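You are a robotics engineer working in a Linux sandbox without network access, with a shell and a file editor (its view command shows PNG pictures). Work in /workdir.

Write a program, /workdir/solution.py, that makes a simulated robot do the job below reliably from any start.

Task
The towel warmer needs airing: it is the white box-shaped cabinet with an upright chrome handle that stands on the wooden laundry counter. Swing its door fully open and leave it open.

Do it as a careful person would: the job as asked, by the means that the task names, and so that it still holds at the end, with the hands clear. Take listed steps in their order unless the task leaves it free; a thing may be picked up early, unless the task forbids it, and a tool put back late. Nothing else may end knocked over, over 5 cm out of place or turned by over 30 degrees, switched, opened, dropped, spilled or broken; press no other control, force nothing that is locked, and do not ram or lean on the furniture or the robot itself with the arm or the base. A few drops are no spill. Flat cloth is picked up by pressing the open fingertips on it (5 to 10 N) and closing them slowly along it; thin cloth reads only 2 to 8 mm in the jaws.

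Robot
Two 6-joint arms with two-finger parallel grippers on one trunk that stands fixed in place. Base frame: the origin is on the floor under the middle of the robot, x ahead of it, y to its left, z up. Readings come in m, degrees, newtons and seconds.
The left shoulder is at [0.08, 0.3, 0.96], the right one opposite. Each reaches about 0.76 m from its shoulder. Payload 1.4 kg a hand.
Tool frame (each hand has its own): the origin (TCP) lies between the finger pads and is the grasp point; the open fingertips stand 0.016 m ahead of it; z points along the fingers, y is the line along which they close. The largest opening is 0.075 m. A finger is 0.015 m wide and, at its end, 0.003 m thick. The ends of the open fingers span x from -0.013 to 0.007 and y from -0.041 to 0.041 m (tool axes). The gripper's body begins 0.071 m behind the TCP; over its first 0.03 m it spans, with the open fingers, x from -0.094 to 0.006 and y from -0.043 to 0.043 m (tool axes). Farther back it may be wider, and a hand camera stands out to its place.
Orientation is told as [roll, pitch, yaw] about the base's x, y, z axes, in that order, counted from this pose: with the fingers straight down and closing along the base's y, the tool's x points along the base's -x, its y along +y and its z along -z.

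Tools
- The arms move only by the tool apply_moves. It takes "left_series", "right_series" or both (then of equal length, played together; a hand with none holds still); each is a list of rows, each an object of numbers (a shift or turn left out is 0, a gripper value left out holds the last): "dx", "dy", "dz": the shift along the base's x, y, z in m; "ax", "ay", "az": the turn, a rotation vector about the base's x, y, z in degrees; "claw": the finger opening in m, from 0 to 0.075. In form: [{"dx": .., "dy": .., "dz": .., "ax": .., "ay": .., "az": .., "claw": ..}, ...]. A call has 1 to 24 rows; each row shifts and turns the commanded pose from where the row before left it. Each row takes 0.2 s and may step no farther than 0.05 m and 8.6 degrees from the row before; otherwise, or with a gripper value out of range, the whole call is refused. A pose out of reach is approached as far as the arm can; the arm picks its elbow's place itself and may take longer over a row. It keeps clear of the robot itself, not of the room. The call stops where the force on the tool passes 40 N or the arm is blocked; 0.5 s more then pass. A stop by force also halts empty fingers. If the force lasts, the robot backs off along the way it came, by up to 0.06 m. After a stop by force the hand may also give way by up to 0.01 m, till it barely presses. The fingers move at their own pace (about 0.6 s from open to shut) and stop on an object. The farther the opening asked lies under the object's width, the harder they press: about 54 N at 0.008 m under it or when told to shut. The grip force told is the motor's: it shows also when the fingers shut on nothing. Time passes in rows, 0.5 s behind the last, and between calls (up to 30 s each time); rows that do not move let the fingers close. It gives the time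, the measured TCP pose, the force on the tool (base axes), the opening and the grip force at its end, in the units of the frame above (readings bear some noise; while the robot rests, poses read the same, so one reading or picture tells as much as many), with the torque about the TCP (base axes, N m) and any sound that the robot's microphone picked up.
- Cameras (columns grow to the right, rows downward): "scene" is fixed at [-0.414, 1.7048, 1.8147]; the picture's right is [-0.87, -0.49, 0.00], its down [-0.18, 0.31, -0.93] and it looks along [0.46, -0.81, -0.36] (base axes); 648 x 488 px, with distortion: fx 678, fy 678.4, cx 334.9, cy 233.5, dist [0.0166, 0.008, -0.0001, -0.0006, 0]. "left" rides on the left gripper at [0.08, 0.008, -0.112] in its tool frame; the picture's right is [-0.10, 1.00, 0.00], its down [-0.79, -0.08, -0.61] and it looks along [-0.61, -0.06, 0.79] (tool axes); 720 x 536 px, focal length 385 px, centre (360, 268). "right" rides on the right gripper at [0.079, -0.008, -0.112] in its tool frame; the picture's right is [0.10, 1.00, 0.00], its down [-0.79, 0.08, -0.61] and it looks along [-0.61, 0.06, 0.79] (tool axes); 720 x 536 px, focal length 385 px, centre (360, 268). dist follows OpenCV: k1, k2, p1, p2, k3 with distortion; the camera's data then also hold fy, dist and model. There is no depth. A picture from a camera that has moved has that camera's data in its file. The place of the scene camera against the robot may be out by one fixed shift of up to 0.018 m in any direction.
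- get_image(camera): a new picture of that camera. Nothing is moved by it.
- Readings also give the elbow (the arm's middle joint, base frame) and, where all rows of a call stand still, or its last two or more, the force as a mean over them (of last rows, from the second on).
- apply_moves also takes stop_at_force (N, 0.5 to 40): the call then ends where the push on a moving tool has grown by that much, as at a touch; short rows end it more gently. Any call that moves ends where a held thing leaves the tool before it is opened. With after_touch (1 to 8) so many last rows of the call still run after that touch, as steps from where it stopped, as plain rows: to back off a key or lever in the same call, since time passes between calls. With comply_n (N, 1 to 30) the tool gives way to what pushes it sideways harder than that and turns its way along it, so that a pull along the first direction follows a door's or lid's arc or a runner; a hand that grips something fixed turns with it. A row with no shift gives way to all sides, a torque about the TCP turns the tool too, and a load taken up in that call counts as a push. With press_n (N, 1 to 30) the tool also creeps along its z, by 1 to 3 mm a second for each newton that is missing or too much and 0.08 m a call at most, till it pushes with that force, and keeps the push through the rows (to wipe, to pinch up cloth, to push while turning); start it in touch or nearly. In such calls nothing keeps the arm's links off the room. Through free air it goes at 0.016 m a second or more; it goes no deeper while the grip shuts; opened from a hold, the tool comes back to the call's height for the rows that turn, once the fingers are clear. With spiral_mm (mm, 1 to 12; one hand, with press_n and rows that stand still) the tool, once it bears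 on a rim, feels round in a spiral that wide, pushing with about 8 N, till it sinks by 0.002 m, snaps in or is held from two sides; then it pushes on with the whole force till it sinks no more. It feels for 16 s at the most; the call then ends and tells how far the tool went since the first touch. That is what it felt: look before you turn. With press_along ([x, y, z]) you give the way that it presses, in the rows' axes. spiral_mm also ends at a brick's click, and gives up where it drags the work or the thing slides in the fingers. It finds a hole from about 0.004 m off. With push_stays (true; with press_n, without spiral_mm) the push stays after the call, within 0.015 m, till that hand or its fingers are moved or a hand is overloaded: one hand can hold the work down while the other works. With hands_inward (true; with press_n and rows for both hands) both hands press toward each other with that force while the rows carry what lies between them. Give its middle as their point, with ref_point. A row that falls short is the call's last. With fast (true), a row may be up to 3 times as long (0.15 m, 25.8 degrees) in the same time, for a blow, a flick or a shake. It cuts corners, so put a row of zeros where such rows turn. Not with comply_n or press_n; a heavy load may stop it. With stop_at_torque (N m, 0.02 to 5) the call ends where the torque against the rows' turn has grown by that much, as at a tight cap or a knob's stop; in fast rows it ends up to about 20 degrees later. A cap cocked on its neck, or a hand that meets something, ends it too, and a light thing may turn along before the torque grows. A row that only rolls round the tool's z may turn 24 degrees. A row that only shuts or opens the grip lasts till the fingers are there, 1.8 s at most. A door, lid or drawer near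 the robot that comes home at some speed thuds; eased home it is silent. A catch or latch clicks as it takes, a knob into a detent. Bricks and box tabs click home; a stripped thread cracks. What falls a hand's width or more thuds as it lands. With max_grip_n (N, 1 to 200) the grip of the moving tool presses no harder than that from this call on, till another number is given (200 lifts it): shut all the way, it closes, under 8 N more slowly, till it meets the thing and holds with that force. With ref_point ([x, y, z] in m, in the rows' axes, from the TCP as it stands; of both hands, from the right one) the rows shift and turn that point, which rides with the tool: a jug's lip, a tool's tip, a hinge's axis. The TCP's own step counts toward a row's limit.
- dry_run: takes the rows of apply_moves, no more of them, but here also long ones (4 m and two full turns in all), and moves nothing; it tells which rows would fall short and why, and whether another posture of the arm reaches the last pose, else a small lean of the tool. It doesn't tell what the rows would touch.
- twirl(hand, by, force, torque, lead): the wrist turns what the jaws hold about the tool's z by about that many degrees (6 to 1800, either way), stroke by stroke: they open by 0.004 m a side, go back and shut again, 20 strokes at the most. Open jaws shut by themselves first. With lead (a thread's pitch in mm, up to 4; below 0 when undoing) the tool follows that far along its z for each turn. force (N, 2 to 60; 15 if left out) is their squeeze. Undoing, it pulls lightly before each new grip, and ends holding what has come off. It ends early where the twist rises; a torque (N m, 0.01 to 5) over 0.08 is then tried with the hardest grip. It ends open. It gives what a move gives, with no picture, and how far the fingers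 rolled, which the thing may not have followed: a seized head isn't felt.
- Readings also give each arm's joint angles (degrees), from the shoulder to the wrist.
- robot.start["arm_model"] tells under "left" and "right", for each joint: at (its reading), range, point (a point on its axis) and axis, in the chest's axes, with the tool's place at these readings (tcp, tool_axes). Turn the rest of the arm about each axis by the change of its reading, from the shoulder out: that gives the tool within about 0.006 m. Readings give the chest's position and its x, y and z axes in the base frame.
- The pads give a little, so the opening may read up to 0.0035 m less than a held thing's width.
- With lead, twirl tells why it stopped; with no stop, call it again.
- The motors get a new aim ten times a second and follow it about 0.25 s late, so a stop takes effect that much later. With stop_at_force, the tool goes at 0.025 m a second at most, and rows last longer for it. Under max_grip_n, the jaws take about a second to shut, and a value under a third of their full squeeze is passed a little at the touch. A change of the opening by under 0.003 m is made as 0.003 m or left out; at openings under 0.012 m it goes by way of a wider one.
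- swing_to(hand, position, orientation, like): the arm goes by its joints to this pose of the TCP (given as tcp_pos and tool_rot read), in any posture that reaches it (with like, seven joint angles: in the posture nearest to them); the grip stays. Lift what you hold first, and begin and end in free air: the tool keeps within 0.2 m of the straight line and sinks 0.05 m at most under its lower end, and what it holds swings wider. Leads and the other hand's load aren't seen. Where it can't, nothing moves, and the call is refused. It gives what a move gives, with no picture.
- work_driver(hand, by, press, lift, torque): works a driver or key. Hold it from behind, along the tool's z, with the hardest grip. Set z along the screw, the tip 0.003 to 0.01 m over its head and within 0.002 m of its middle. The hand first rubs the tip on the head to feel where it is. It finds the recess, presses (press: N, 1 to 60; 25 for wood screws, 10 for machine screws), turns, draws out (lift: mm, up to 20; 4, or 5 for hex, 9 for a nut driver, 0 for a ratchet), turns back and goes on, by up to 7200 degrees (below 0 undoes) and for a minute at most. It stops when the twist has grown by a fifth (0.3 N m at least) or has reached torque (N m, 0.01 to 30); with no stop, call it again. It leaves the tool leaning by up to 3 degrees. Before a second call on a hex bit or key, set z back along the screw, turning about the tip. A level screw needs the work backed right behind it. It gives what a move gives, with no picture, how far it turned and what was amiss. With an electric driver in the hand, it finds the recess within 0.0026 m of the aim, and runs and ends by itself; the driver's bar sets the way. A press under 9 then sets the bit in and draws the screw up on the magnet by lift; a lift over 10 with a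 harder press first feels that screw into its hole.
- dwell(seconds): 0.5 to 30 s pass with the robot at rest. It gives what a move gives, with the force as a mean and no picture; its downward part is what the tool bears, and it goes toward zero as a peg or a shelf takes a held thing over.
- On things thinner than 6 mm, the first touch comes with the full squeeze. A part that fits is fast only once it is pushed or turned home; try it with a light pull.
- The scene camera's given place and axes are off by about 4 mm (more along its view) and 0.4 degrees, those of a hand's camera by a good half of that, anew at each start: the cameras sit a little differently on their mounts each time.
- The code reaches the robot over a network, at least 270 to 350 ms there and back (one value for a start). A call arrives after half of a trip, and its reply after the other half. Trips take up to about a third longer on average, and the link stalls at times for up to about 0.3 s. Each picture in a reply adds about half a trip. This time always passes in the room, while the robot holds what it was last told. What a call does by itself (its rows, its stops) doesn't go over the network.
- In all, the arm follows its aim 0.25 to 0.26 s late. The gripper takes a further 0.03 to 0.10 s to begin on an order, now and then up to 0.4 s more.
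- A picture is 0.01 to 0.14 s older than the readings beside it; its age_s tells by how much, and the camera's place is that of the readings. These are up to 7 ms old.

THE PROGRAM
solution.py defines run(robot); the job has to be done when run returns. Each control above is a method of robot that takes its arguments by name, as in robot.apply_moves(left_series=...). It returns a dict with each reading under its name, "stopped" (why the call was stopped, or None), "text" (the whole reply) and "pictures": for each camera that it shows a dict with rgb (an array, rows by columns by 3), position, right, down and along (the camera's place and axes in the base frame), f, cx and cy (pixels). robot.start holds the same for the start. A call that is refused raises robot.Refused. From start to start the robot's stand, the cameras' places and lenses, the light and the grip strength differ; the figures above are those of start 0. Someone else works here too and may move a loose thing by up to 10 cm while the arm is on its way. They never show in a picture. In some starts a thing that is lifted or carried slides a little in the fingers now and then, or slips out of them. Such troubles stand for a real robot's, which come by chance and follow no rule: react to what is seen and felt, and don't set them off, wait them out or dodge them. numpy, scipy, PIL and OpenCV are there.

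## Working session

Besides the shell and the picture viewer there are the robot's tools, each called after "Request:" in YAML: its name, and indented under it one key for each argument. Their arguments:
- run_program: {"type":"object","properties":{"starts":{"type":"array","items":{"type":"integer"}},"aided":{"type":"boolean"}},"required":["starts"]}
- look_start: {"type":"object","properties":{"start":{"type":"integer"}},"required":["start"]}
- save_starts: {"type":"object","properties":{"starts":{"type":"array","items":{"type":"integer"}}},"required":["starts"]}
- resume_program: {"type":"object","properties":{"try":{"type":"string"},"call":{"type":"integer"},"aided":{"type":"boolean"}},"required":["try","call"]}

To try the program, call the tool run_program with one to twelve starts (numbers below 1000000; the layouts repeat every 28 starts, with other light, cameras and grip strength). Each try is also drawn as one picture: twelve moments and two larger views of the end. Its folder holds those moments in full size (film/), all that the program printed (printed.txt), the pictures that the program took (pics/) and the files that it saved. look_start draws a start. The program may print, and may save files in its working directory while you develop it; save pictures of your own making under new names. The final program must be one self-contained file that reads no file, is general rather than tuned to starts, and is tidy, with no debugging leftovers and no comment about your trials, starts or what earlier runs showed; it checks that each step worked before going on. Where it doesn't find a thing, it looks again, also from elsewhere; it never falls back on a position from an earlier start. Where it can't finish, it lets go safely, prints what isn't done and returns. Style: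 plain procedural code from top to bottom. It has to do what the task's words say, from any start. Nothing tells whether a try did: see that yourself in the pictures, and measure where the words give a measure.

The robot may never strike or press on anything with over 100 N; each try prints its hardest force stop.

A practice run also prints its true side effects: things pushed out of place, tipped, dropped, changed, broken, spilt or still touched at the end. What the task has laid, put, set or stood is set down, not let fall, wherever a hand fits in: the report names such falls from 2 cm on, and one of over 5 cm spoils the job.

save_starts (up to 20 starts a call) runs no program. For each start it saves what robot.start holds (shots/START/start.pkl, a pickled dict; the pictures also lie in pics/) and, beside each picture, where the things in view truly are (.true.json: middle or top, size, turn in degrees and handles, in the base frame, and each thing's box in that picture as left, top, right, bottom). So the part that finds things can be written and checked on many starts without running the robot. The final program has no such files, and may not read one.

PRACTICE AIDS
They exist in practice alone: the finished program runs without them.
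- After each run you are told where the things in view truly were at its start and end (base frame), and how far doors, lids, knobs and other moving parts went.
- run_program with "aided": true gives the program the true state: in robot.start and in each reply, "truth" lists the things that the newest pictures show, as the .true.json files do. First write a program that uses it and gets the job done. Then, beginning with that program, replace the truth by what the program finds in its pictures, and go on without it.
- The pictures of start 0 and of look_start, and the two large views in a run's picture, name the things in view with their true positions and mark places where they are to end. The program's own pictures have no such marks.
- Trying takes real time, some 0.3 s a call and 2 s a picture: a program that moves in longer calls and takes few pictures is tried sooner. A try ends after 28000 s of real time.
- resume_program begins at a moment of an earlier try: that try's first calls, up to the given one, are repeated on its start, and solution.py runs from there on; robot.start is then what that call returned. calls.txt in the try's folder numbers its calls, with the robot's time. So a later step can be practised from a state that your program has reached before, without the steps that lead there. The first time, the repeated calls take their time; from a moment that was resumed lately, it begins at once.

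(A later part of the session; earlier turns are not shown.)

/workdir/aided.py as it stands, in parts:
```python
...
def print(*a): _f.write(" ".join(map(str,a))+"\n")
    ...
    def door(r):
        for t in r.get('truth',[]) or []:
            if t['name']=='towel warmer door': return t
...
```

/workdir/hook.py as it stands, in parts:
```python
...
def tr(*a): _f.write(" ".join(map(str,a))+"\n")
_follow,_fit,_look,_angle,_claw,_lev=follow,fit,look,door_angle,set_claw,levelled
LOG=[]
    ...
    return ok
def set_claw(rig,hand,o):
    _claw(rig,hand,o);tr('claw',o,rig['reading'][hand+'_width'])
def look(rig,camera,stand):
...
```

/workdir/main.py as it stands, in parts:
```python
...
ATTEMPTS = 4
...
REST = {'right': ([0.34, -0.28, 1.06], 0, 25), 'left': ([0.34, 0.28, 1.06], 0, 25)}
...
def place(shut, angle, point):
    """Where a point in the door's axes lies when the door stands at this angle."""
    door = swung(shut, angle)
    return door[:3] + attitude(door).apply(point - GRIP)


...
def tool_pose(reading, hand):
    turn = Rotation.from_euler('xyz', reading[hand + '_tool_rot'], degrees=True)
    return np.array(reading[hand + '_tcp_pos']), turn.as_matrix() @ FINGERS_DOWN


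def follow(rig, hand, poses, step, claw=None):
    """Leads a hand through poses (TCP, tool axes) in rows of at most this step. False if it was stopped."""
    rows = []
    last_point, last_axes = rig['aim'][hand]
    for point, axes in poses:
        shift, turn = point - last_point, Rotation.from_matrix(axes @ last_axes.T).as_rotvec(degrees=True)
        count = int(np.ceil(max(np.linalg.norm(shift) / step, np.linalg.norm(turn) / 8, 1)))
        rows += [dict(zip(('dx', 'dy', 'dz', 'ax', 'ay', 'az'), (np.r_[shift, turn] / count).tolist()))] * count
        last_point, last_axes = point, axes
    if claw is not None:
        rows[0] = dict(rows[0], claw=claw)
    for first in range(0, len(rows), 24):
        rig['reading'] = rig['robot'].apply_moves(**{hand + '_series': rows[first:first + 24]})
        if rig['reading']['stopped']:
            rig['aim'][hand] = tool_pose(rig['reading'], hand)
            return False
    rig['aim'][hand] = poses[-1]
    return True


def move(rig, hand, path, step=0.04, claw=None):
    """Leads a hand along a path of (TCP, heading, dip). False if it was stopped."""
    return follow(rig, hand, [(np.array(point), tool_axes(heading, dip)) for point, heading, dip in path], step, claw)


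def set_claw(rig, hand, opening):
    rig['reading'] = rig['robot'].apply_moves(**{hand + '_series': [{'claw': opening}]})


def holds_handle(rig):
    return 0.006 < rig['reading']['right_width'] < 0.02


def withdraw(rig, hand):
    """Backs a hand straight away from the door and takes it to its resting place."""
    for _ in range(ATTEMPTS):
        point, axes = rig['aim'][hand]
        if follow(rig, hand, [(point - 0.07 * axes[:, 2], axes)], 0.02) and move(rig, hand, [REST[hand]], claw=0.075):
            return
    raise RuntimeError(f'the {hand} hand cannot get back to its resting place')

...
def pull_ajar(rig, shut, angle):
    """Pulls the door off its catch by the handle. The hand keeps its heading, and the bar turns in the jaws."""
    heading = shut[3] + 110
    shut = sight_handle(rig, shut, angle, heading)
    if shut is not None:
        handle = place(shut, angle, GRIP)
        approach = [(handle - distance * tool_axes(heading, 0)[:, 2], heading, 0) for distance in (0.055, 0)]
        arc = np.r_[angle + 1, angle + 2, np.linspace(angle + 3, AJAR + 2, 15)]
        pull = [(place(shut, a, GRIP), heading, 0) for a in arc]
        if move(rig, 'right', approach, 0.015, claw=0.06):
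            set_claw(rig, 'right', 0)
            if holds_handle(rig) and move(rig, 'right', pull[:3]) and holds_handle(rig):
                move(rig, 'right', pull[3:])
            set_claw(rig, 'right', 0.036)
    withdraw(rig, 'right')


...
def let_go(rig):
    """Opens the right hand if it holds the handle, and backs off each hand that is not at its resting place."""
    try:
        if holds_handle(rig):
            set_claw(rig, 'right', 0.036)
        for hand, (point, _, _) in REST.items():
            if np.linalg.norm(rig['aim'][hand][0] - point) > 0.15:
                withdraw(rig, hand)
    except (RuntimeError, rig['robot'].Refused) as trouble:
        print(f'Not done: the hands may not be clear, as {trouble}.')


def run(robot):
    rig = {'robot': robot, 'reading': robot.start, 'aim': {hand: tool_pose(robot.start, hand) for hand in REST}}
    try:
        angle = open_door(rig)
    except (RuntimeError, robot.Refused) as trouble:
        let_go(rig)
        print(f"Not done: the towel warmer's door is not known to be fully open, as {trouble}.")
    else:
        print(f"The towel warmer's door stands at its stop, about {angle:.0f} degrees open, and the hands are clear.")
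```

Request:
run_program:
  starts: [232,233,234,235]
  aided: true

```text
start 232: the program ran to its end; ended at 37 s after 17 calls; force stops 0; side effects: none; picture: runs/015_start232/film.png
truly, at the start (base frame, m): towel warmer door middle [0.782, -0.218, 1.079], turned to 0.0 degrees (shut 0.0, open 110.0); blue flannel middle [0.361, -0.586, 0.948], its own corners [[0.359, -0.808, 0.948], [0.574, -0.596, 0.95], [0.365, -0.375, 0.949], [0.15, -0.587, 0.949]], 100% lying open; table ironing board middle [0.331, -0.617, 0.912], turned -135.0 degrees; capsules drawer middle [0.399, -0.59, 0.744], slid to 0.0 (shut 0.0, open 0.37); towel warmer switch middle [0.677, -0.324, 0.914], turned to -7.0 degrees (shut -7.0, open 7.0)
truly, at the end (base frame, m): towel warmer door middle [0.782, -0.218, 1.079], turned to -0.0 degrees (shut 0.0, open 110.0); blue flannel middle [0.361, -0.586, 0.948], its own corners [[0.359, -0.808, 0.948], [0.574, -0.596, 0.95], [0.365, -0.375, 0.949], [0.15, -0.587, 0.949]], 100% lying open; table ironing board middle [0.331, -0.617, 0.912], turned -135.0 degrees; towel warmer switch middle [0.677, -0.324, 0.914], turned to -7.0 degrees (shut -7.0, open 7.0)
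truly, parts that move: towel warmer door turns from 0 (shut) to 110 (open) degrees: 0 at the start, 0 to 0.8 on the way, -0 at the end; capsules drawer slides from 0 (shut) to 370 (open) mm: 0 at the start, 0 to 0 on the way, 0 at the end; towel warmer switch turns from -7 (shut) to 7 (open) degrees: -7 at the start, -7 to -7 on the way, -7 at the end; pegs drawer slides from 0 (shut) to 370 (open) mm: 0 at the start, 0 to 0 on the way, 0 at the end
MODE refused
Not done: the towel warmer's door is not known to be fully open, as row 1 steps farther than a row can; nothing moved.

start 233: the program ran to its end; ended at 37 s after 17 calls; force stops 0; side effects: none; picture: runs/015_start233/film.png
truly, at the start (base frame, m): towel warmer door middle [0.747, -0.253, 1.079], turned to 0.0 degrees (shut 0.0, open 110.0); towel warmer switch middle [0.642, -0.359, 0.914], turned to -7.0 degrees (shut -7.0, open 7.0); bath salt crystal middle [0.683, -0.111, 0.884], turned 82.0 degrees; bath salt crystal middle [0.712, -0.075, 0.883], turned 68.0 degrees; pegs drawer middle [0.717, -0.272, 0.744], slid to 0.0 (shut 0.0, open 0.37); bath salt crystal middle [0.741, -0.051, 0.884], turned 55.0 degrees; blue flannel middle [0.326, -0.621, 0.948], its own corners [[0.323, -0.843, 0.948], [0.538, -0.631, 0.95], [0.33, -0.41, 0.949], [0.115, -0.622, 0.949]], 100% lying open; table ironing board middle [0.296, -0.652, 0.912], turned -135.0 degrees; capsules drawer middle [0.363, -0.625, 0.744], slid to 0.0 (shut 0.0, open 0.37)
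truly, at the end (base frame, m): towel warmer door middle [0.747, -0.253, 1.079], turned to 0.0 degrees (shut 0.0, open 110.0); towel warmer switch middle [0.642, -0.359, 0.914], turned to -7.0 degrees (shut -7.0, open 7.0); blue flannel middle [0.326, -0.621, 0.948], its own corners [[0.323, -0.843, 0.948], [0.538, -0.631, 0.95], [0.33, -0.41, 0.949], [0.115, -0.622, 0.949]], 100% lying open; table ironing board middle [0.296, -0.652, 0.912], turned -135.0 degrees; bath salt crystal middle [0.683, -0.111, 0.884], turned 82.0 degrees; bath salt crystal middle [0.706, -0.139, 0.883], turned 84.0 degrees
truly, parts that move: towel warmer door turns from 0 (shut) to 110 (open) degrees: 0 at the start, 0 to 0.8 on the way, 0 at the end; towel warmer switch turns from -7 (shut) to 7 (open) degrees: -7 at the start, -7 to -7 on the way, -7 at the end; pegs drawer slides from 0 (shut) to 370 (open) mm: 0 at the start, 0 to 0 on the way, 0 at the end; capsules drawer slides from 0 (shut) to 370 (open) mm: 0 at the start, 0 to 0 on the way, 0 at the end
MODE refused
Not done: the towel warmer's door is not known to be fully open, as row 1 steps farther than a row can; nothing moved.

start 234: the program ran to its end; ended at 38 s after 17 calls; force stops 0; side effects: none; picture: runs/015_start234/film.png
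truly, at the start (base frame, m): towel warmer door middle [0.782, -0.147, 1.079], turned to 0.0 degrees (shut 0.0, open 110.0); blue flannel middle [0.361, -0.515, 0.948], its own corners [[0.359, -0.737, 0.948], [0.574, -0.525, 0.95], [0.365, -0.305, 0.95], [0.15, -0.516, 0.949]], 100% lying open; table ironing board middle [0.331, -0.546, 0.912], turned -135.0 degrees; capsules drawer middle [0.399, -0.519, 0.744], slid to 0.0 (shut 0.0, open 0.37); iron heat dial middle [0.506, -0.739, 0.959], turned to 0.0 degrees (shut 0.0, open 270.0); iron middle [0.516, -0.728, 0.956], turned -135.0 degrees
truly, at the end (base frame, m): towel warmer door middle [0.782, -0.147, 1.079], turned to -0.0 degrees (shut 0.0, open 110.0); blue flannel middle [0.361, -0.515, 0.948], its own corners [[0.359, -0.737, 0.948], [0.574, -0.525, 0.95], [0.365, -0.305, 0.95], [0.15, -0.516, 0.949]], 100% lying open; table ironing board middle [0.331, -0.546, 0.912], turned -135.0 degrees; towel warmer switch middle [0.677, -0.253, 0.914], turned to -7.0 degrees (shut -7.0, open 7.0); capsules drawer middle [0.399, -0.519, 0.744], slid to 0.0 (shut 0.0, open 0.37)
truly, parts that move: towel warmer door turns from 0 (shut) to 110 (open) degrees: 0 at the start, 0 to 0.5 on the way, -0 at the end; capsules drawer slides from 0 (shut) to 370 (open) mm: 0 at the start, 0 to 0 on the way, 0 at the end; iron heat dial turns from 0 (shut) to 270 (open) degrees: 0 at the start, 0 to 0 on the way, 0 at the end; towel warmer switch turns from -7 (shut) to 7 (open) degrees: -7 at the start, -7 to -7 on the way, -7 at the end; pegs drawer slides from 0 (shut) to 370 (open) mm: 0 at the start, 0 to 0 on the way, 0 at the end
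MODE refused
Not done: the towel warmer's door is not known to be fully open, as row 1 steps farther than a row can; nothing moved.

start 235: the program ran to its end; ended at 94 s after 54 calls; force stops 0; side effects: none; picture: runs/015_start235/film.png
truly, at the start (base frame, m): towel warmer door middle [0.747, -0.253, 1.079], turned to 0.0 degrees (shut 0.0, open 110.0); towel warmer switch middle [0.642, -0.359, 0.914], turned to -7.0 degrees (shut -7.0, open 7.0); pegs drawer middle [0.717, -0.272, 0.744], slid to 0.0 (shut 0.0, open 0.37); blue flannel middle [0.326, -0.621, 0.948], its own corners [[0.323, -0.843, 0.948], [0.538, -0.631, 0.95], [0.33, -0.41, 0.949], [0.115, -0.622, 0.949]], 100% lying open; table ironing board middle [0.296, -0.652, 0.912], turned -135.0 degrees; capsules drawer middle [0.363, -0.625, 0.744], slid to 0.0 (shut 0.0, open 0.37)
truly, at the end (base frame, m): towel warmer door middle [0.747, -0.253, 1.079], turned to 0.0 degrees (shut 0.0, open 110.0); towel warmer switch middle [0.642, -0.359, 0.914], turned to -7.0 degrees (shut -7.0, open 7.0); blue flannel middle [0.326, -0.621, 0.948], its own corners [[0.323, -0.843, 0.948], [0.538, -0.631, 0.95], [0.33, -0.41, 0.949], [0.115, -0.622, 0.949]], 100% lying open; table ironing board middle [0.296, -0.652, 0.912], turned -135.0 degrees; bath salt crystal middle [0.683, -0.111, 0.884], turned 82.0 degrees; bath salt crystal middle [0.706, -0.139, 0.883], turned 84.0 degrees
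truly, parts that move: towel warmer door turns from 0 (shut) to 110 (open) degrees: 0 at the start, 0 to 0 on the way, 0 at the end; towel warmer switch turns from -7 (shut) to 7 (open) degrees: -7 at the start, -7 to -7 on the way, -7 at the end; pegs drawer slides from 0 (shut) to 370 (open) mm: 0 at the start, 0 to 0 on the way, 0 at the end; capsules drawer slides from 0 (shut) to 370 (open) mm: 0 at the start, 0 to 0 on the way, 0 at the end
MODE never
Not done: the towel warmer's door is not known to be fully open, as it got no farther than 0 degrees.
```

```bash
cd /workdir; grep -v -E "^FIT" runs/014_start231/trace.txt | sed -n '16,52p' | cut -c1-100; grep -n -i -B1 -A1 "stop" runs/014_start231/calls.txt | cut -c1-400 | head -20
```

```text
mv right 33.6 [ 0.34 -0.28  1.06] err [ 2.  2. -4.] F [-0.5, 1.3, -1.9] w 0.075 q [8.4, -43.9, 0.0, 
ANGLE 0.0 true 0.0
mv right 36.4 [ 0.454 -0.28   1.088] err [-1. -1. -5.] F [-4.7, -2.7, -3.0] w 0.075 q [17.1, -15.7, 
LEV [  0.586  -0.334   1.086 225.909   0.      0.   ]
mv right 40.1 [ 0.532 -0.31   1.086] err [-1.  1.  5.] F [-3.2, 1.2, 0.1] w 0.075 q [10.6, -1.3, 0.0
LEV [  0.585  -0.337   1.084 225.909   0.      0.   ]
mv right 44.6 [ 0.616 -0.351  1.084] err [-16.   6.   0.] F [-24.4, 6.5, -1.0] w 0.06 q [4.1, 13.4, 
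claw 0 0.0498
claw 0.036 0.0357
mv right 48.6 [ 0.553 -0.323  1.084] err [-12.   5.  -1.] F [5.6, -1.1, 1.9] w 0.0357 q [9.3, 1.3, 0
mv right 50.6 [ 0.34 -0.28  1.06] err [-16.   4.  -1.] F [0.3, -2.5, 0.8] w 0.0747 q [13.4, -46.6, 0
mv right 51.7 [ 0.34 -0.28  1.06] err [-16.   4.  -1.] F [0.1, -1.0, 0.7] w 0.0747 q [13.4, -46.6, 0
ANGLE 0.0 true -0.0
mv right 54.6 [ 0.454 -0.28   1.088] err [-17.   4.  -3.] F [-2.7, -3.6, -3.6] w 0.0747 q [19.8, -17
LEV [  0.585  -0.333   1.083 225.909   0.      0.   ]
mv right 58.5 [ 0.53  -0.309  1.083] err [-15.   6.   5.] F [-3.2, 0.7, 1.2] w 0.0747 q [13.1, -3.3,
LEV [  0.584  -0.336   1.085 225.909   0.      0.   ]
mv right 62.5 [ 0.584 -0.336  1.085] err [-17.   6.   2.] F [-5.9, -0.4, -2.3] w 0.0597 q [6.9, 6.5,
claw 0 0.0
claw 0.036 0.036
mv right 67.0 [ 0.52  -0.307  1.085] err [-12.   5.   0.] F [6.7, 0.2, 0.1] w 0.036 q [13.2, -4.9, 0
mv right 68.9 [ 0.34 -0.28  1.06] err [-14.   4.  -1.] F [1.8, 1.5, 0.1] w 0.075 q [13.2, -45.8, 0.0
mv right 70.0 [ 0.34 -0.28  1.06] err [-15.   5.  -0.] F [0.3, -0.3, -2.1] w 0.075 q [13.3, -46.0, 0
ANGLE 0.0 true -0.0
mv right 72.7 [ 0.454 -0.28   1.088] err [-19.   3.  -3.] F [-3.9, -3.9, -3.3] w 0.075 q [19.9, -17.
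LEV [  0.585  -0.333   1.085 225.909   0.      0.   ]
mv right 76.3 [ 0.53  -0.309  1.085] err [-16.   7.   8.] F [-0.3, 1.2, 3.5] w 0.075 q [13.2, -4.1, 
LEV [  0.583  -0.336   1.085 225.909   0.      0.   ]
mv right 80.2 [ 0.583 -0.336  1.085] err [-17.   7.   3.] F [-5.7, 0.2, -1.3] w 0.06 q [7.0, 6.4, 0.
claw 0 0.0
claw 0.036 0.036
mv right 84.7 [ 0.519 -0.308  1.085] err [-10.   4.   4.] F [4.4, 0.7, 0.4] w 0.036 q [13.0, -4.9, 0
mv right 86.6 [ 0.34 -0.28  1.06] err [-13.   6.  -2.] F [1.6, 0.0, 0.1] w 0.075 q [14.0, -45.5, 0.0
mv right 87.6 [ 0.34 -0.28  1.06] err [-13.   6.  -1.] F [1.4, -0.7, -1.7] w 0.075 q [14.1, -45.5, 0
ANGLE 0.0 true -0.0
```

```bash
cd /workdir; python - <<'E'
s=open('main.py').read()
def rep(a,b):
    global s
    assert s.count(a)==1,a
    s=s.replace(a,b)
rep('''def follow(rig, hand, poses, step, claw=None):''','''def send(rig, hand, rows):
    """Plays rows on a hand. False if it was stopped; further rows then count from where the tool is."""
    rig['reading'] = rig['robot'].apply_moves(**{hand + '_series': rows})
    if rig['reading']['stopped']:
        rig['aim'][hand] = tool_pose(rig['reading'], hand)
    return not rig['reading']['stopped']


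def follow(rig, hand, poses, step, claw=None):''')
rep('''        rig['reading'] = rig['robot'].apply_moves(**{hand + '_series': rows[first:first + 24]})
        if rig['reading']['stopped']:
            rig['aim'][hand] = tool_pose(rig['reading'], hand)
            return False
''','''        if not send(rig, hand, rows[first:first + 24]):
            return False
''')
rep('''def set_claw(rig, hand, opening):
    rig['reading'] = rig['robot'].apply_moves(**{hand + '_series': [{'claw': opening}]})


def holds_handle(rig):
    return 0.006 < rig['reading']['right_width'] < 0.02


def withdraw(rig, hand):
    """Backs a hand straight away from the door and takes it to its resting place."""
    for _ in range(ATTEMPTS):
        point, axes = rig['aim'][hand]
        if follow(rig, hand, [(point - 0.07 * axes[:, 2], axes)], 0.02) and move(rig, hand, [REST[hand]], claw=0.075):
            return
''','''def holds_handle(rig, hand):
    return 0.005 < rig['reading'][hand + '_width'] < 0.025


def withdraw(rig, hand):
    """Lets go of the handle, backs a hand straight away from the door and takes it to its resting place."""
    for _ in range(ATTEMPTS):
        if holds_handle(rig, hand) and not send(rig, hand, [{'claw': 0.036}]):
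            continue
        point, axes = rig['aim'][hand]
        if follow(rig, hand, [(point - 0.07 * axes[:, 2], axes)], 0.02) and move(rig, hand, [REST[hand]], claw=0.075):
            # In free air the tool is close to its command, so a wide gap means that the aim has lost track of it.
            point, axes = tool_pose(rig['reading'], hand)
            if np.linalg.norm(point - REST[hand][0]) > 0.01:
                rig['aim'][hand] = point, axes
            return
''')
rep('''        if move(rig, 'right', approach, 0.015, claw=0.06):
            set_claw(rig, 'right', 0)
            if holds_handle(rig) and move(rig, 'right', pull[:3]) and holds_handle(rig):
                move(rig, 'right', pull[3:])
            set_claw(rig, 'right', 0.036)
''','''        going = move(rig, 'right', approach, 0.015, claw=0.06) and send(rig, 'right', [{'claw': 0}])
        for stretch in (pull[:3], pull[3:]):
            going = going and holds_handle(rig, 'right') and move(rig, 'right', stretch)
''')
rep('''    """Opens the right hand if it holds the handle, and backs off each hand that is not at its resting place."""
    try:
        if holds_handle(rig):
            set_claw(rig, 'right', 0.036)
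        for hand, (point, _, _) in REST.items():
            if np.linalg.norm(rig['aim'][hand][0] - point) > 0.15:
                withdraw(rig, hand)
    except (RuntimeError, rig['robot'].Refused) as trouble:
        print(f'Not done: the hands may not be clear, as {trouble}.')
''','''    """Withdraws each hand that is still out at the door."""
    for hand in REST:
        if np.linalg.norm(rig['aim'][hand][0] - REST[hand][0]) > 0.13:
            try:
                withdraw(rig, hand)
            except (RuntimeError, rig['robot'].Refused) as trouble:
                print(f'Not done: the {hand} hand may not be clear ({trouble}).')
''')
rep('''print(f"Not done: the towel warmer's door is not known to be fully open, as {trouble}.")''','''print(f"Not done: the towel warmer's door is not known to be fully open ({trouble}).")''')
open('main.py','w').write(s)
h=open('hook.py').read()
h=h.replace("door_angle,set_claw,levelled","door_angle,send,levelled").replace('''def set_claw(rig,hand,o):
    _claw(rig,hand,o);tr('claw',o,rig['reading'][hand+'_width'])''','''def send(rig,hand,rows):
    ok=_claw(rig,hand,rows)
    if 'dx' not in rows[0]:tr('claw',rows[0]['claw'],rig['reading'][hand+'_width'],rig['reading']['stopped'] or '')
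    return ok''')
open('hook.py','w').write(h)
E
(cat main.py hook.py f_misc.py; echo "MODES=['miss']") > solution.py; awk 'length>120' main.py
```

```text
(no output)
```

Request:
run_program:
  starts: [230,231]
  aided: true

```text
start 230: the program ran to its end; ended at 175 s after 107 calls; force stops 1, the hardest at 40 N; side effects: none; picture: runs/016_start230/film.png
truly, at the start (base frame, m): towel warmer door middle [0.818, -0.253, 1.079], turned to 0.0 degrees (shut 0.0, open 110.0); blue flannel middle [0.396, -0.621, 0.948], its own corners [[0.394, -0.843, 0.948], [0.609, -0.631, 0.95], [0.401, -0.41, 0.949], [0.185, -0.622, 0.949]], 100% lying open; table ironing board middle [0.366, -0.652, 0.912], turned -135.0 degrees; capsules drawer middle [0.434, -0.625, 0.744], slid to 0.0 (shut 0.0, open 0.37); towel warmer switch middle [0.712, -0.359, 0.914], turned to -7.0 degrees (shut -7.0, open 7.0)
truly, at the end (base frame, m): towel warmer door middle [0.854, 0.088, 1.079], turned to 110.0 degrees (shut 0.0, open 110.0); blue flannel middle [0.396, -0.621, 0.948], its own corners [[0.394, -0.843, 0.948], [0.609, -0.631, 0.95], [0.401, -0.41, 0.949], [0.185, -0.622, 0.949]], 100% lying open; table ironing board middle [0.366, -0.652, 0.912], turned -135.0 degrees; towel warmer switch middle [0.712, -0.359, 0.914], turned to -7.0 degrees (shut -7.0, open 7.0)
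truly, parts that move: towel warmer door turns from 0 (shut) to 110 (open) degrees: 0 at the start, 0 to 110 on the way, 110 at the end; capsules drawer slides from 0 (shut) to 370 (open) mm: 0 at the start, 0 to 0 on the way, 0 at the end; towel warmer switch turns from -7 (shut) to 7 (open) degrees: -7 at the start, -7 to -7 on the way, -7 at the end; pegs drawer slides from 0 (shut) to 370 (open) mm: 0 at the start, 0 to 0 on the way, 0 at the end
MODE miss
The towel warmer's door stands at its stop, about 110 degrees open, and the hands are clear.

start 231: the program ran to its end; ended at 161 s after 99 calls; force stops 0; side effects: none; picture: runs/016_start231/film.png
truly, at the start (base frame, m): towel warmer door middle [0.747, -0.253, 1.079], turned to 0.0 degrees (shut 0.0, open 110.0); towel warmer switch middle [0.642, -0.359, 0.914], turned to -7.0 degrees (shut -7.0, open 7.0); bath salt crystal middle [0.683, -0.111, 0.884], turned 82.0 degrees; bath salt crystal middle [0.706, -0.139, 0.883], turned 84.0 degrees; bath salt crystal middle [0.712, -0.075, 0.883], turned 68.0 degrees; pegs drawer middle [0.717, -0.272, 0.744], slid to 0.0 (shut 0.0, open 0.37); bath salt crystal middle [0.74, -0.102, 0.883], turned 96.0 degrees; bath salt crystal middle [0.741, -0.051, 0.884], turned 55.0 degrees; blue flannel middle [0.326, -0.621, 0.948], its own corners [[0.323, -0.843, 0.948], [0.538, -0.631, 0.95], [0.33, -0.41, 0.949], [0.115, -0.622, 0.949]], 100% lying open; bath salt crystal middle [0.769, -0.077, 0.883], turned 74.0 degrees; table ironing board middle [0.296, -0.652, 0.912], turned -135.0 degrees; capsules drawer middle [0.363, -0.625, 0.744], slid to 0.0 (shut 0.0, open 0.37)
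truly, at the end (base frame, m): towel warmer door middle [0.783, 0.088, 1.079], turned to 110.0 degrees (shut 0.0, open 110.0); towel warmer switch middle [0.642, -0.359, 0.914], turned to -7.0 degrees (shut -7.0, open 7.0); blue flannel middle [0.326, -0.621, 0.948], its own corners [[0.323, -0.843, 0.948], [0.538, -0.631, 0.95], [0.33, -0.41, 0.949], [0.115, -0.622, 0.949]], 100% lying open; table ironing board middle [0.296, -0.652, 0.912], turned -135.0 degrees; bath salt crystal middle [0.683, -0.111, 0.884], turned 82.0 degrees; bath salt crystal middle [0.706, -0.139, 0.883], turned 84.0 degrees
truly, parts that move: towel warmer door turns from 0 (shut) to 110 (open) degrees: 0 at the start, 0 to 110 on the way, 110 at the end; towel warmer switch turns from -7 (shut) to 7 (open) degrees: -7 at the start, -7 to -7 on the way, -7 at the end; pegs drawer slides from 0 (shut) to 370 (open) mm: 0 at the start, 0 to 0 on the way, 0 at the end; capsules drawer slides from 0 (shut) to 370 (open) mm: 0 at the start, 0 to 0 on the way, 0 at the end
MODE miss
The towel warmer's door stands at its stop, about 112 degrees open, and the hands are clear.
```

```bash
cd /workdir; for d in runs/016*; do echo $d; grep -h -E "ANG|claw 0|SLIP|stop" $d/trace.txt | cut -c1-250; done;  (cat main.py hook.py f_misc.py; echo "MODES=['dark']") > solution.py
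```

```text
runs/016_start230
claw 0 0.0 
ANGLE 0.0 true 0.0
mv right 47.6 [ 0.683 -0.355  1.087] err [-20.  10.   3.] F [0.3, -0.3, 0.3] w 0.0601 q [3.3, 26.1, 0.0, 92.5, -29.3, 118.9, 0.1] stopped in row 7 (right hand): the force on the tool passed its limit at 40 N (the readings are from after the stop); th
ANGLE 0.0 true -0.0
claw 0 0.0115 
claw 0.036 0.0363 
ANGLE 28.5 true 28.5
ANGLE 49.5 true 50.0
ANGLE 79.0 true 79.2
ANGLE 90.5 true 91.0
ANGLE 106.0 true 106.4
ANGLE 109.5 true 110.0
runs/016_start231
claw 0 0.0 
ANGLE 0.0 true 0.0
claw 0 0.01 
claw 0.036 0.0365 
ANGLE 29.0 true 29.8
ANGLE 48.5 true 49.0
ANGLE 79.0 true 76.9
ANGLE 91.5 true 90.2
ANGLE 106.5 true 105.1
ANGLE 111.5 true 110.0
```

Request:
run_program:
  starts: [236]
  aided: true

```text
start 236: the program ran to its end; ended at 30 s after 12 calls; force stops 0; side effects: none; picture: runs/017_start236/film.png
truly, at the start (base frame, m): towel warmer door middle [0.782, -0.147, 1.079], turned to 0.0 degrees (shut 0.0, open 110.0); blue flannel middle [0.361, -0.515, 0.948], its own corners [[0.359, -0.737, 0.948], [0.574, -0.525, 0.95], [0.365, -0.304, 0.949], [0.15, -0.516, 0.949]], 100% lying open; table ironing board middle [0.331, -0.546, 0.912], turned -135.0 degrees; capsules drawer middle [0.399, -0.519, 0.744], slid to 0.0 (shut 0.0, open 0.37); iron heat dial middle [0.506, -0.739, 0.959], turned to 0.0 degrees (shut 0.0, open 270.0); iron middle [0.516, -0.728, 0.956], turned -135.0 degrees
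truly, at the end (base frame, m): towel warmer door middle [0.782, -0.147, 1.079], turned to 0.0 degrees (shut 0.0, open 110.0); blue flannel middle [0.361, -0.515, 0.948], its own corners [[0.359, -0.737, 0.948], [0.574, -0.525, 0.95], [0.365, -0.304, 0.949], [0.15, -0.516, 0.949]], 100% lying open; table ironing board middle [0.331, -0.546, 0.912], turned -135.0 degrees; towel warmer switch middle [0.677, -0.253, 0.914], turned to -7.0 degrees (shut -7.0, open 7.0); capsules drawer middle [0.399, -0.519, 0.744], slid to 0.0 (shut 0.0, open 0.37)
truly, parts that move: towel warmer door turns from 0 (shut) to 110 (open) degrees: 0 at the start, 0 to 0 on the way, 0 at the end; capsules drawer slides from 0 (shut) to 370 (open) mm: 0 at the start, 0 to 0 on the way, 0 at the end; iron heat dial turns from 0 (shut) to 270 (open) degrees: 0 at the start, 0 to 0 on the way, 0 at the end; towel warmer switch turns from -7 (shut) to 7 (open) degrees: -7 at the start, -7 to -7 on the way, -7 at the end
MODE dark
Not done: the towel warmer's door is not known to be fully open (the towel warmer was not found).
```

```bash
cd /workdir; cp main.py solution.py; sed -n '1,40p;/^# Moving and looking/,$p' solution.py; python -m pyflakes solution.py 2>&1 | head
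```

```text
"""Swings the towel warmer's door fully open.

The warmer is found by fitting its edges to pictures. The right hand pulls the door ajar by the handle and pushes it
on from behind, and the left hand pushes it to its stop. After each step the door's angle is measured in a picture.

A door's pose is [x, y, z of the handle's middle, heading from the hinge to the free edge, two tilts], in m and degrees.
"""
import cv2
import numpy as np
from scipy.spatial.transform import Rotation

# The warmer, in the axes of its door: x from the hinge to the free edge, y inward, z up from the handle's middle.
DOOR_BOX = np.array([[0.0015, 0.0, -0.1375], [0.415, 0.029, 0.138]])
BODY_BOX = np.array([[0.0, 0.02, -0.188], [0.4175, 0.31, 0.14]])
ROUNDING = 0.008
GRIP = np.array([0.383, -0.040, 0.0])
BOW = [(0.0, 0.05), (-0.022, 0.05), (-0.037, 0.035), (-0.0405, 0.012)]
BAR_RADIUS, ROSETTE_RADIUS = 0.0042, 0.0097
LOGO = np.array([[x, 0, 0.1] for x in np.linspace(0.113, 0.176, 8)])
PLAIN = np.array([[x, 0, z] for x in np.linspace(0.04, 0.33, 8) for z in np.linspace(-0.105, 0.065, 5)]
                 + [[x, 0, 0.105] for x in (0.05, 0.25, 0.31, 0.37)])

# The poses searched for the warmer: all that have the handle in the right hand's reach, facing the robot.
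SEARCH_MIDDLE = np.array([0.62, -0.2, 1.08, 230, 0, 0])
SEARCH_SPREAD = np.array([0.3, 0.45, 0.1, 45, 0, 0])
HAND_TILT = 9

# Door angles: where each step should leave the door, and the least that has to be seen after it.
AJAR, LEAST_AJAR = 29, 23
HALF_OPEN, LEAST_HALF_OPEN = 78, 68
FULLY_OPEN, LEAST_FULLY_OPEN = 110, 105
FEEL_FROM, FEEL_TO, FEEL_STEP = 101, 118, 0.6
STALL_LAG = 0.006
ATTEMPTS = 4

# Hand poses as TCP, heading of the fingers and their dip below level.
REST = {'right': ([0.34, -0.28, 1.06], 0, 25), 'left': ([0.34, 0.28, 1.06], 0, 25)}
LOOKOUTS = [('scene', REST['right']), ('right', ([0.33, -0.2, 1.12], -15, 20)),
            ('scene', REST['right']), ('right', REST['right']), ('right', ([0.33, -0.3, 1.12], 20, 20))]
FINGERS_DOWN = np.diag([-1.0, 1.0, -1.0])
# Moving and looking

def tool_axes(heading, dip):
    return Rotation.from_euler('yz', [dip - 90, heading], degrees=True).as_matrix() @ FINGERS_DOWN


def tool_pose(reading, hand):
    turn = Rotation.from_euler('xyz', reading[hand + '_tool_rot'], degrees=True)
    return np.array(reading[hand + '_tcp_pos']), turn.as_matrix() @ FINGERS_DOWN


def send(rig, hand, rows):
    """Plays rows on a hand. False if it was stopped; further rows then count from where the tool is."""
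    rig['reading'] = rig['robot'].apply_moves(**{hand + '_series': rows})
    if rig['reading']['stopped']:
        rig['aim'][hand] = tool_pose(rig['reading'], hand)
    return not rig['reading']['stopped']


def follow(rig, hand, poses, step, claw=None):
    """Leads a hand through poses (TCP, tool axes) in rows of at most this step. False if it was stopped."""
    rows = []
    last_point, last_axes = rig['aim'][hand]
    for point, axes in poses:
        shift, turn = point - last_point, Rotation.from_matrix(axes @ last_axes.T).as_rotvec(degrees=True)
        count = int(np.ceil(max(np.linalg.norm(shift) / step, np.linalg.norm(turn) / 8, 1)))
        rows += [dict(zip(('dx', 'dy', 'dz', 'ax', 'ay', 'az'), (np.r_[shift, turn] / count).tolist()))] * count
        last_point, last_axes = point, axes
    if claw is not None:
        rows[0] = dict(rows[0], claw=claw)
    for first in range(0, len(rows), 24):
        if not send(rig, hand, rows[first:first + 24]):
            return False
    rig['aim'][hand] = poses[-1]
    return True


def move(rig, hand, path, step=0.04, claw=None):
    """Leads a hand along a path of (TCP, heading, dip). False if it was stopped."""
    return follow(rig, hand, [(np.array(point), tool_axes(heading, dip)) for point, heading, dip in path], step, claw)


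def holds_handle(rig, hand):
    return 0.005 < rig['reading'][hand + '_width'] < 0.025


def withdraw(rig, hand):
    """Lets go of the handle, backs a hand straight away from the door and takes it to its resting place."""
    for _ in range(ATTEMPTS):
        if holds_handle(rig, hand) and not send(rig, hand, [{'claw': 0.036}]):
            continue
        point, axes = rig['aim'][hand]
        if follow(rig, hand, [(point - 0.07 * axes[:, 2], axes)], 0.02) and move(rig, hand, [REST[hand]], claw=0.075):
            # In free air the tool is close to its command, so a wide gap means that the aim has lost track of it.
            point, axes = tool_pose(rig['reading'], hand)
            if np.linalg.norm(point - REST[hand][0]) > 0.01:
                rig['aim'][hand] = point, axes
            return
    raise RuntimeError(f'the {hand} hand cannot get back to its resting place')


def look(rig, camera, stand):
    """A view from a camera with the right hand at this stand."""
    if not move(rig, 'right', [stand], 0.03, claw=0.075):
        raise RuntimeError('the right hand met something on its way to look')
    return edge_view(rig['robot'].get_image(camera=camera)['pictures'][camera], camera != 'scene')


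# The steps

def raise_hands(rig):
    """Lifts both hands over what lies on the counter and draws them in, out of the cameras' way."""
    for hand in REST:
        x, y, z = rig['aim'][hand][0]
        if not move(rig, hand, [([x, y, max(z + 0.02, 1.0)], 0, 72), REST[hand]]):
            raise RuntimeError(f'the {hand} hand met something on its way up')


def find_warmer(rig):
    """The shut door's pose, and up to two sightings (camera, stand, pose as seen) to measure its angle against."""
    shut, sightings = None, []
    for camera, stand in LOOKOUTS:
        tilt = 0 if camera == 'scene' else HAND_TILT
        middle, spread = (SEARCH_MIDDLE, SEARCH_SPREAD) if shut is None else (shut, [0.08, 0.08, 0.08, HAND_TILT, 0, 0])
        pose = fit(look(rig, camera, stand), SHUT_CABINET, middle, np.add(spread, [0, 0, 0, 0, tilt, tilt]), 15000)
        if pose is None:
            continue
        sightings.append((camera, stand, pose))
        if shut is None or camera == 'scene':
            shut = levelled(pose, pose[3], tool_pose(rig['reading'], 'right')[0])
        if len(sightings) == 2:
            break
    if shut is None:
        raise RuntimeError('the towel warmer was not found')
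    return shut, sightings


def door_angle(rig, sightings, expected):
    """How far the door stands open, by the first view that shows it clearly or at least bears out the expected."""
    angles = np.arange(-3, 120, 0.5)
    for camera, stand, shut in sightings * 2:
        view = look(rig, camera, stand)
        poses = np.array([swung(shut, angle) for angle in angles])
        score = scores(view, poses, DOOR, 3)
        best = np.argmax(score)
        rival = score[np.abs(angles - angles[best]) > 6].max()
        outline = evidence(view, poses[[best]], DOOR, 3)[0][0, 0]
        if score[best] > rival + 3 and outline > 0.5:
            return max(angles[best], 0)
        if abs(angles[best] - expected) < 6:
            return expected
    raise RuntimeError('no picture shows how far the door stands open')


def sight_handle(rig, shut, angle, heading):
    """Nears the handle, looking at each halt. The shut door's pose as the right arm has to aim for it, or None."""
    door, sure = swung(shut, angle), False
    for distance, dip in ((0.14, 15), (0.06, 0), (0.1, 0), (0.075, 8)):
        view = look(rig, 'right', (door[:3] - distance * tool_axes(heading, 0)[:, 2], heading, dip))
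        pose = fit(view, SHUT_CABINET if angle < 3 else DOOR, door, np.repeat([0.05, HAND_TILT], 3), 4000)
        if pose is not None:
            door, sure = levelled(pose, door[3], tool_pose(rig['reading'], 'right')[0]), True
            if distance <= 0.1:
                break
    return swung(door, -angle) if sure else None


def pull_ajar(rig, shut, angle):
    """Pulls the door off its catch by the handle. The hand keeps its heading, and the bar turns in the jaws."""
    heading = shut[3] + 110
    shut = sight_handle(rig, shut, angle, heading)
    if shut is not None:
        handle = place(shut, angle, GRIP)
        approach = [(handle - distance * tool_axes(heading, 0)[:, 2], heading, 0) for distance in (0.055, 0)]
        arc = np.r_[angle + 1, angle + 2, np.linspace(angle + 3, AJAR + 2, 15)]
        pull = [(place(shut, a, GRIP), heading, 0) for a in arc]
        going = move(rig, 'right', approach, 0.015, claw=0.06) and send(rig, 'right', [{'claw': 0}])
        for stretch in (pull[:3], pull[3:]):
            going = going and holds_handle(rig, 'right') and move(rig, 'right', stretch)
    withdraw(rig, 'right')


def push_half_open(rig, shut, angle):
    """Reaches behind the door's free edge with the right hand's shut fingers and pushes it toward the left arm."""
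    heading = shut[3] + 175
    beside = [(place(shut, angle, [0.485, 0.08, 0.02]), heading - 15, 0)]
    behind = [(place(shut, angle, [0.36, 0.08, 0.02]), heading, 0)]
    push = [(place(shut, a, [0.36, 0.045, 0.02]), heading, 0) for a in np.linspace(angle, HALF_OPEN, 18)]
    if move(rig, 'right', beside, claw=0) and move(rig, 'right', behind, 0.025):
        move(rig, 'right', push)
    withdraw(rig, 'right')


def push_to_stop(rig, shut, angle):
    """Pushes the door on with the left hand, at last in small steps. True if the door was felt to go no farther."""
    heading, spot = shut[3] + 140, [0.365, 0.04, -0.03]
    behind = [(place(shut, angle, [0.46, 0.14, 0]), heading - 5, 10),
              (place(shut, angle, [0.365, 0.09, -0.03]), heading, 0)]
    feel_from = max(FEEL_FROM, angle - 4)
    push = [(place(shut, a, spot), heading, 0) for a in np.linspace(angle - 4, feel_from, 12)]
    at_stop, lags = False, []
    if move(rig, 'left', behind, claw=0) and move(rig, 'left', push, 0.02):
        # Joint friction hides light touches in the force reading, so the stop is told by the hand falling behind.
        for a in np.arange(feel_from + FEEL_STEP, FEEL_TO, FEEL_STEP):
            point, outward = place(shut, a, spot), attitude(swung(shut, a)).apply([0, -1, 0])
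            went_on = move(rig, 'left', [(point, heading, 0)])
            lags.append((point - tool_pose(rig['reading'], 'left')[0]) @ outward)
            at_stop = not went_on or lags[-1] - min(lags) > STALL_LAG
            if at_stop:
                break
    withdraw(rig, 'left')
    return at_stop


def open_door(rig):
    """Does the steps in turn, each again while the pictures show that it fell short. Returns the door's last angle."""
    raise_hands(rig)
    shut, sightings = find_warmer(rig)
    angle = 0
    for step, expected, least in ((pull_ajar, AJAR, LEAST_AJAR), (push_half_open, HALF_OPEN, LEAST_HALF_OPEN)):
        for _ in range(ATTEMPTS):
            if angle < least:
                step(rig, shut, angle)
                angle = door_angle(rig, sightings, expected)
        if angle < least:
            raise RuntimeError(f'it got no farther than {angle:.0f} degrees')
    for _ in range(ATTEMPTS):
        at_stop = push_to_stop(rig, shut, angle)
        angle = door_angle(rig, sightings, FULLY_OPEN)
        if at_stop and angle >= LEAST_FULLY_OPEN:
            return angle
    raise RuntimeError(f'it stands at {angle:.0f} degrees and its end stop was not reached')


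def let_go(rig):
    """Withdraws each hand that is still out at the door."""
    for hand in REST:
        if np.linalg.norm(rig['aim'][hand][0] - REST[hand][0]) > 0.13:
            try:
                withdraw(rig, hand)
            except (RuntimeError, rig['robot'].Refused) as trouble:
                print(f'Not done: the {hand} hand may not be clear ({trouble}).')


def run(robot):
    rig = {'robot': robot, 'reading': robot.start, 'aim': {hand: tool_pose(robot.start, hand) for hand in REST}}
    try:
        angle = open_door(rig)
    except (RuntimeError, robot.Refused) as trouble:
        let_go(rig)
        print(f"Not done: the towel warmer's door is not known to be fully open ({trouble}).")
    else:
        print(f"The towel warmer's door stands at its stop, about {angle:.0f} degrees open, and the hands are clear.")
python3.13: No module named pyflakes
```

```bash
cd /workdir; python - <<'E'
s=open('main.py').read()
def rep(a,b):
    global s
    assert s.count(a)==1,a
    s=s.replace(a,b)
rep('''STALL_LAG = 0.006
ATTEMPTS = 4

''','''
# How far the pushing hand falls behind its command at the end stop, and how often a step is tried.
STALL_LAG = 0.006
ATTEMPTS = 4

# The fingers' headings counted from the shut door's (90 is square on to its face), chosen to suit the wrists' range.
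GRASP_HEADING, RIGHT_PUSH_HEADING, LEFT_PUSH_HEADING = 110, 175, 140

''')
rep("shut[3] + 110","shut[3] + GRASP_HEADING")
rep("shut[3] + 175","shut[3] + RIGHT_PUSH_HEADING")
rep("shut[3] + 140","shut[3] + LEFT_PUSH_HEADING")
rep('''# The poses searched for the warmer: all that have the handle in the right hand's reach, facing the robot.
''','''# The poses searched for the warmer (handle in the right hand's reach), and how far a hand's camera may be off in angle.
''')
open('main.py','w').write(s)
E
awk 'length>120' main.py; cp main.py solution.py; python -c "import solution"; md5sum solution.py; grep -n -i -E "truth|open\(|pickle|start [0-9]|trial" solution.py
```

```text
9ddc78fecfffd63a3b7291b7f24d0455  solution.py
354:def push_half_open(rig, shut, angle):
```

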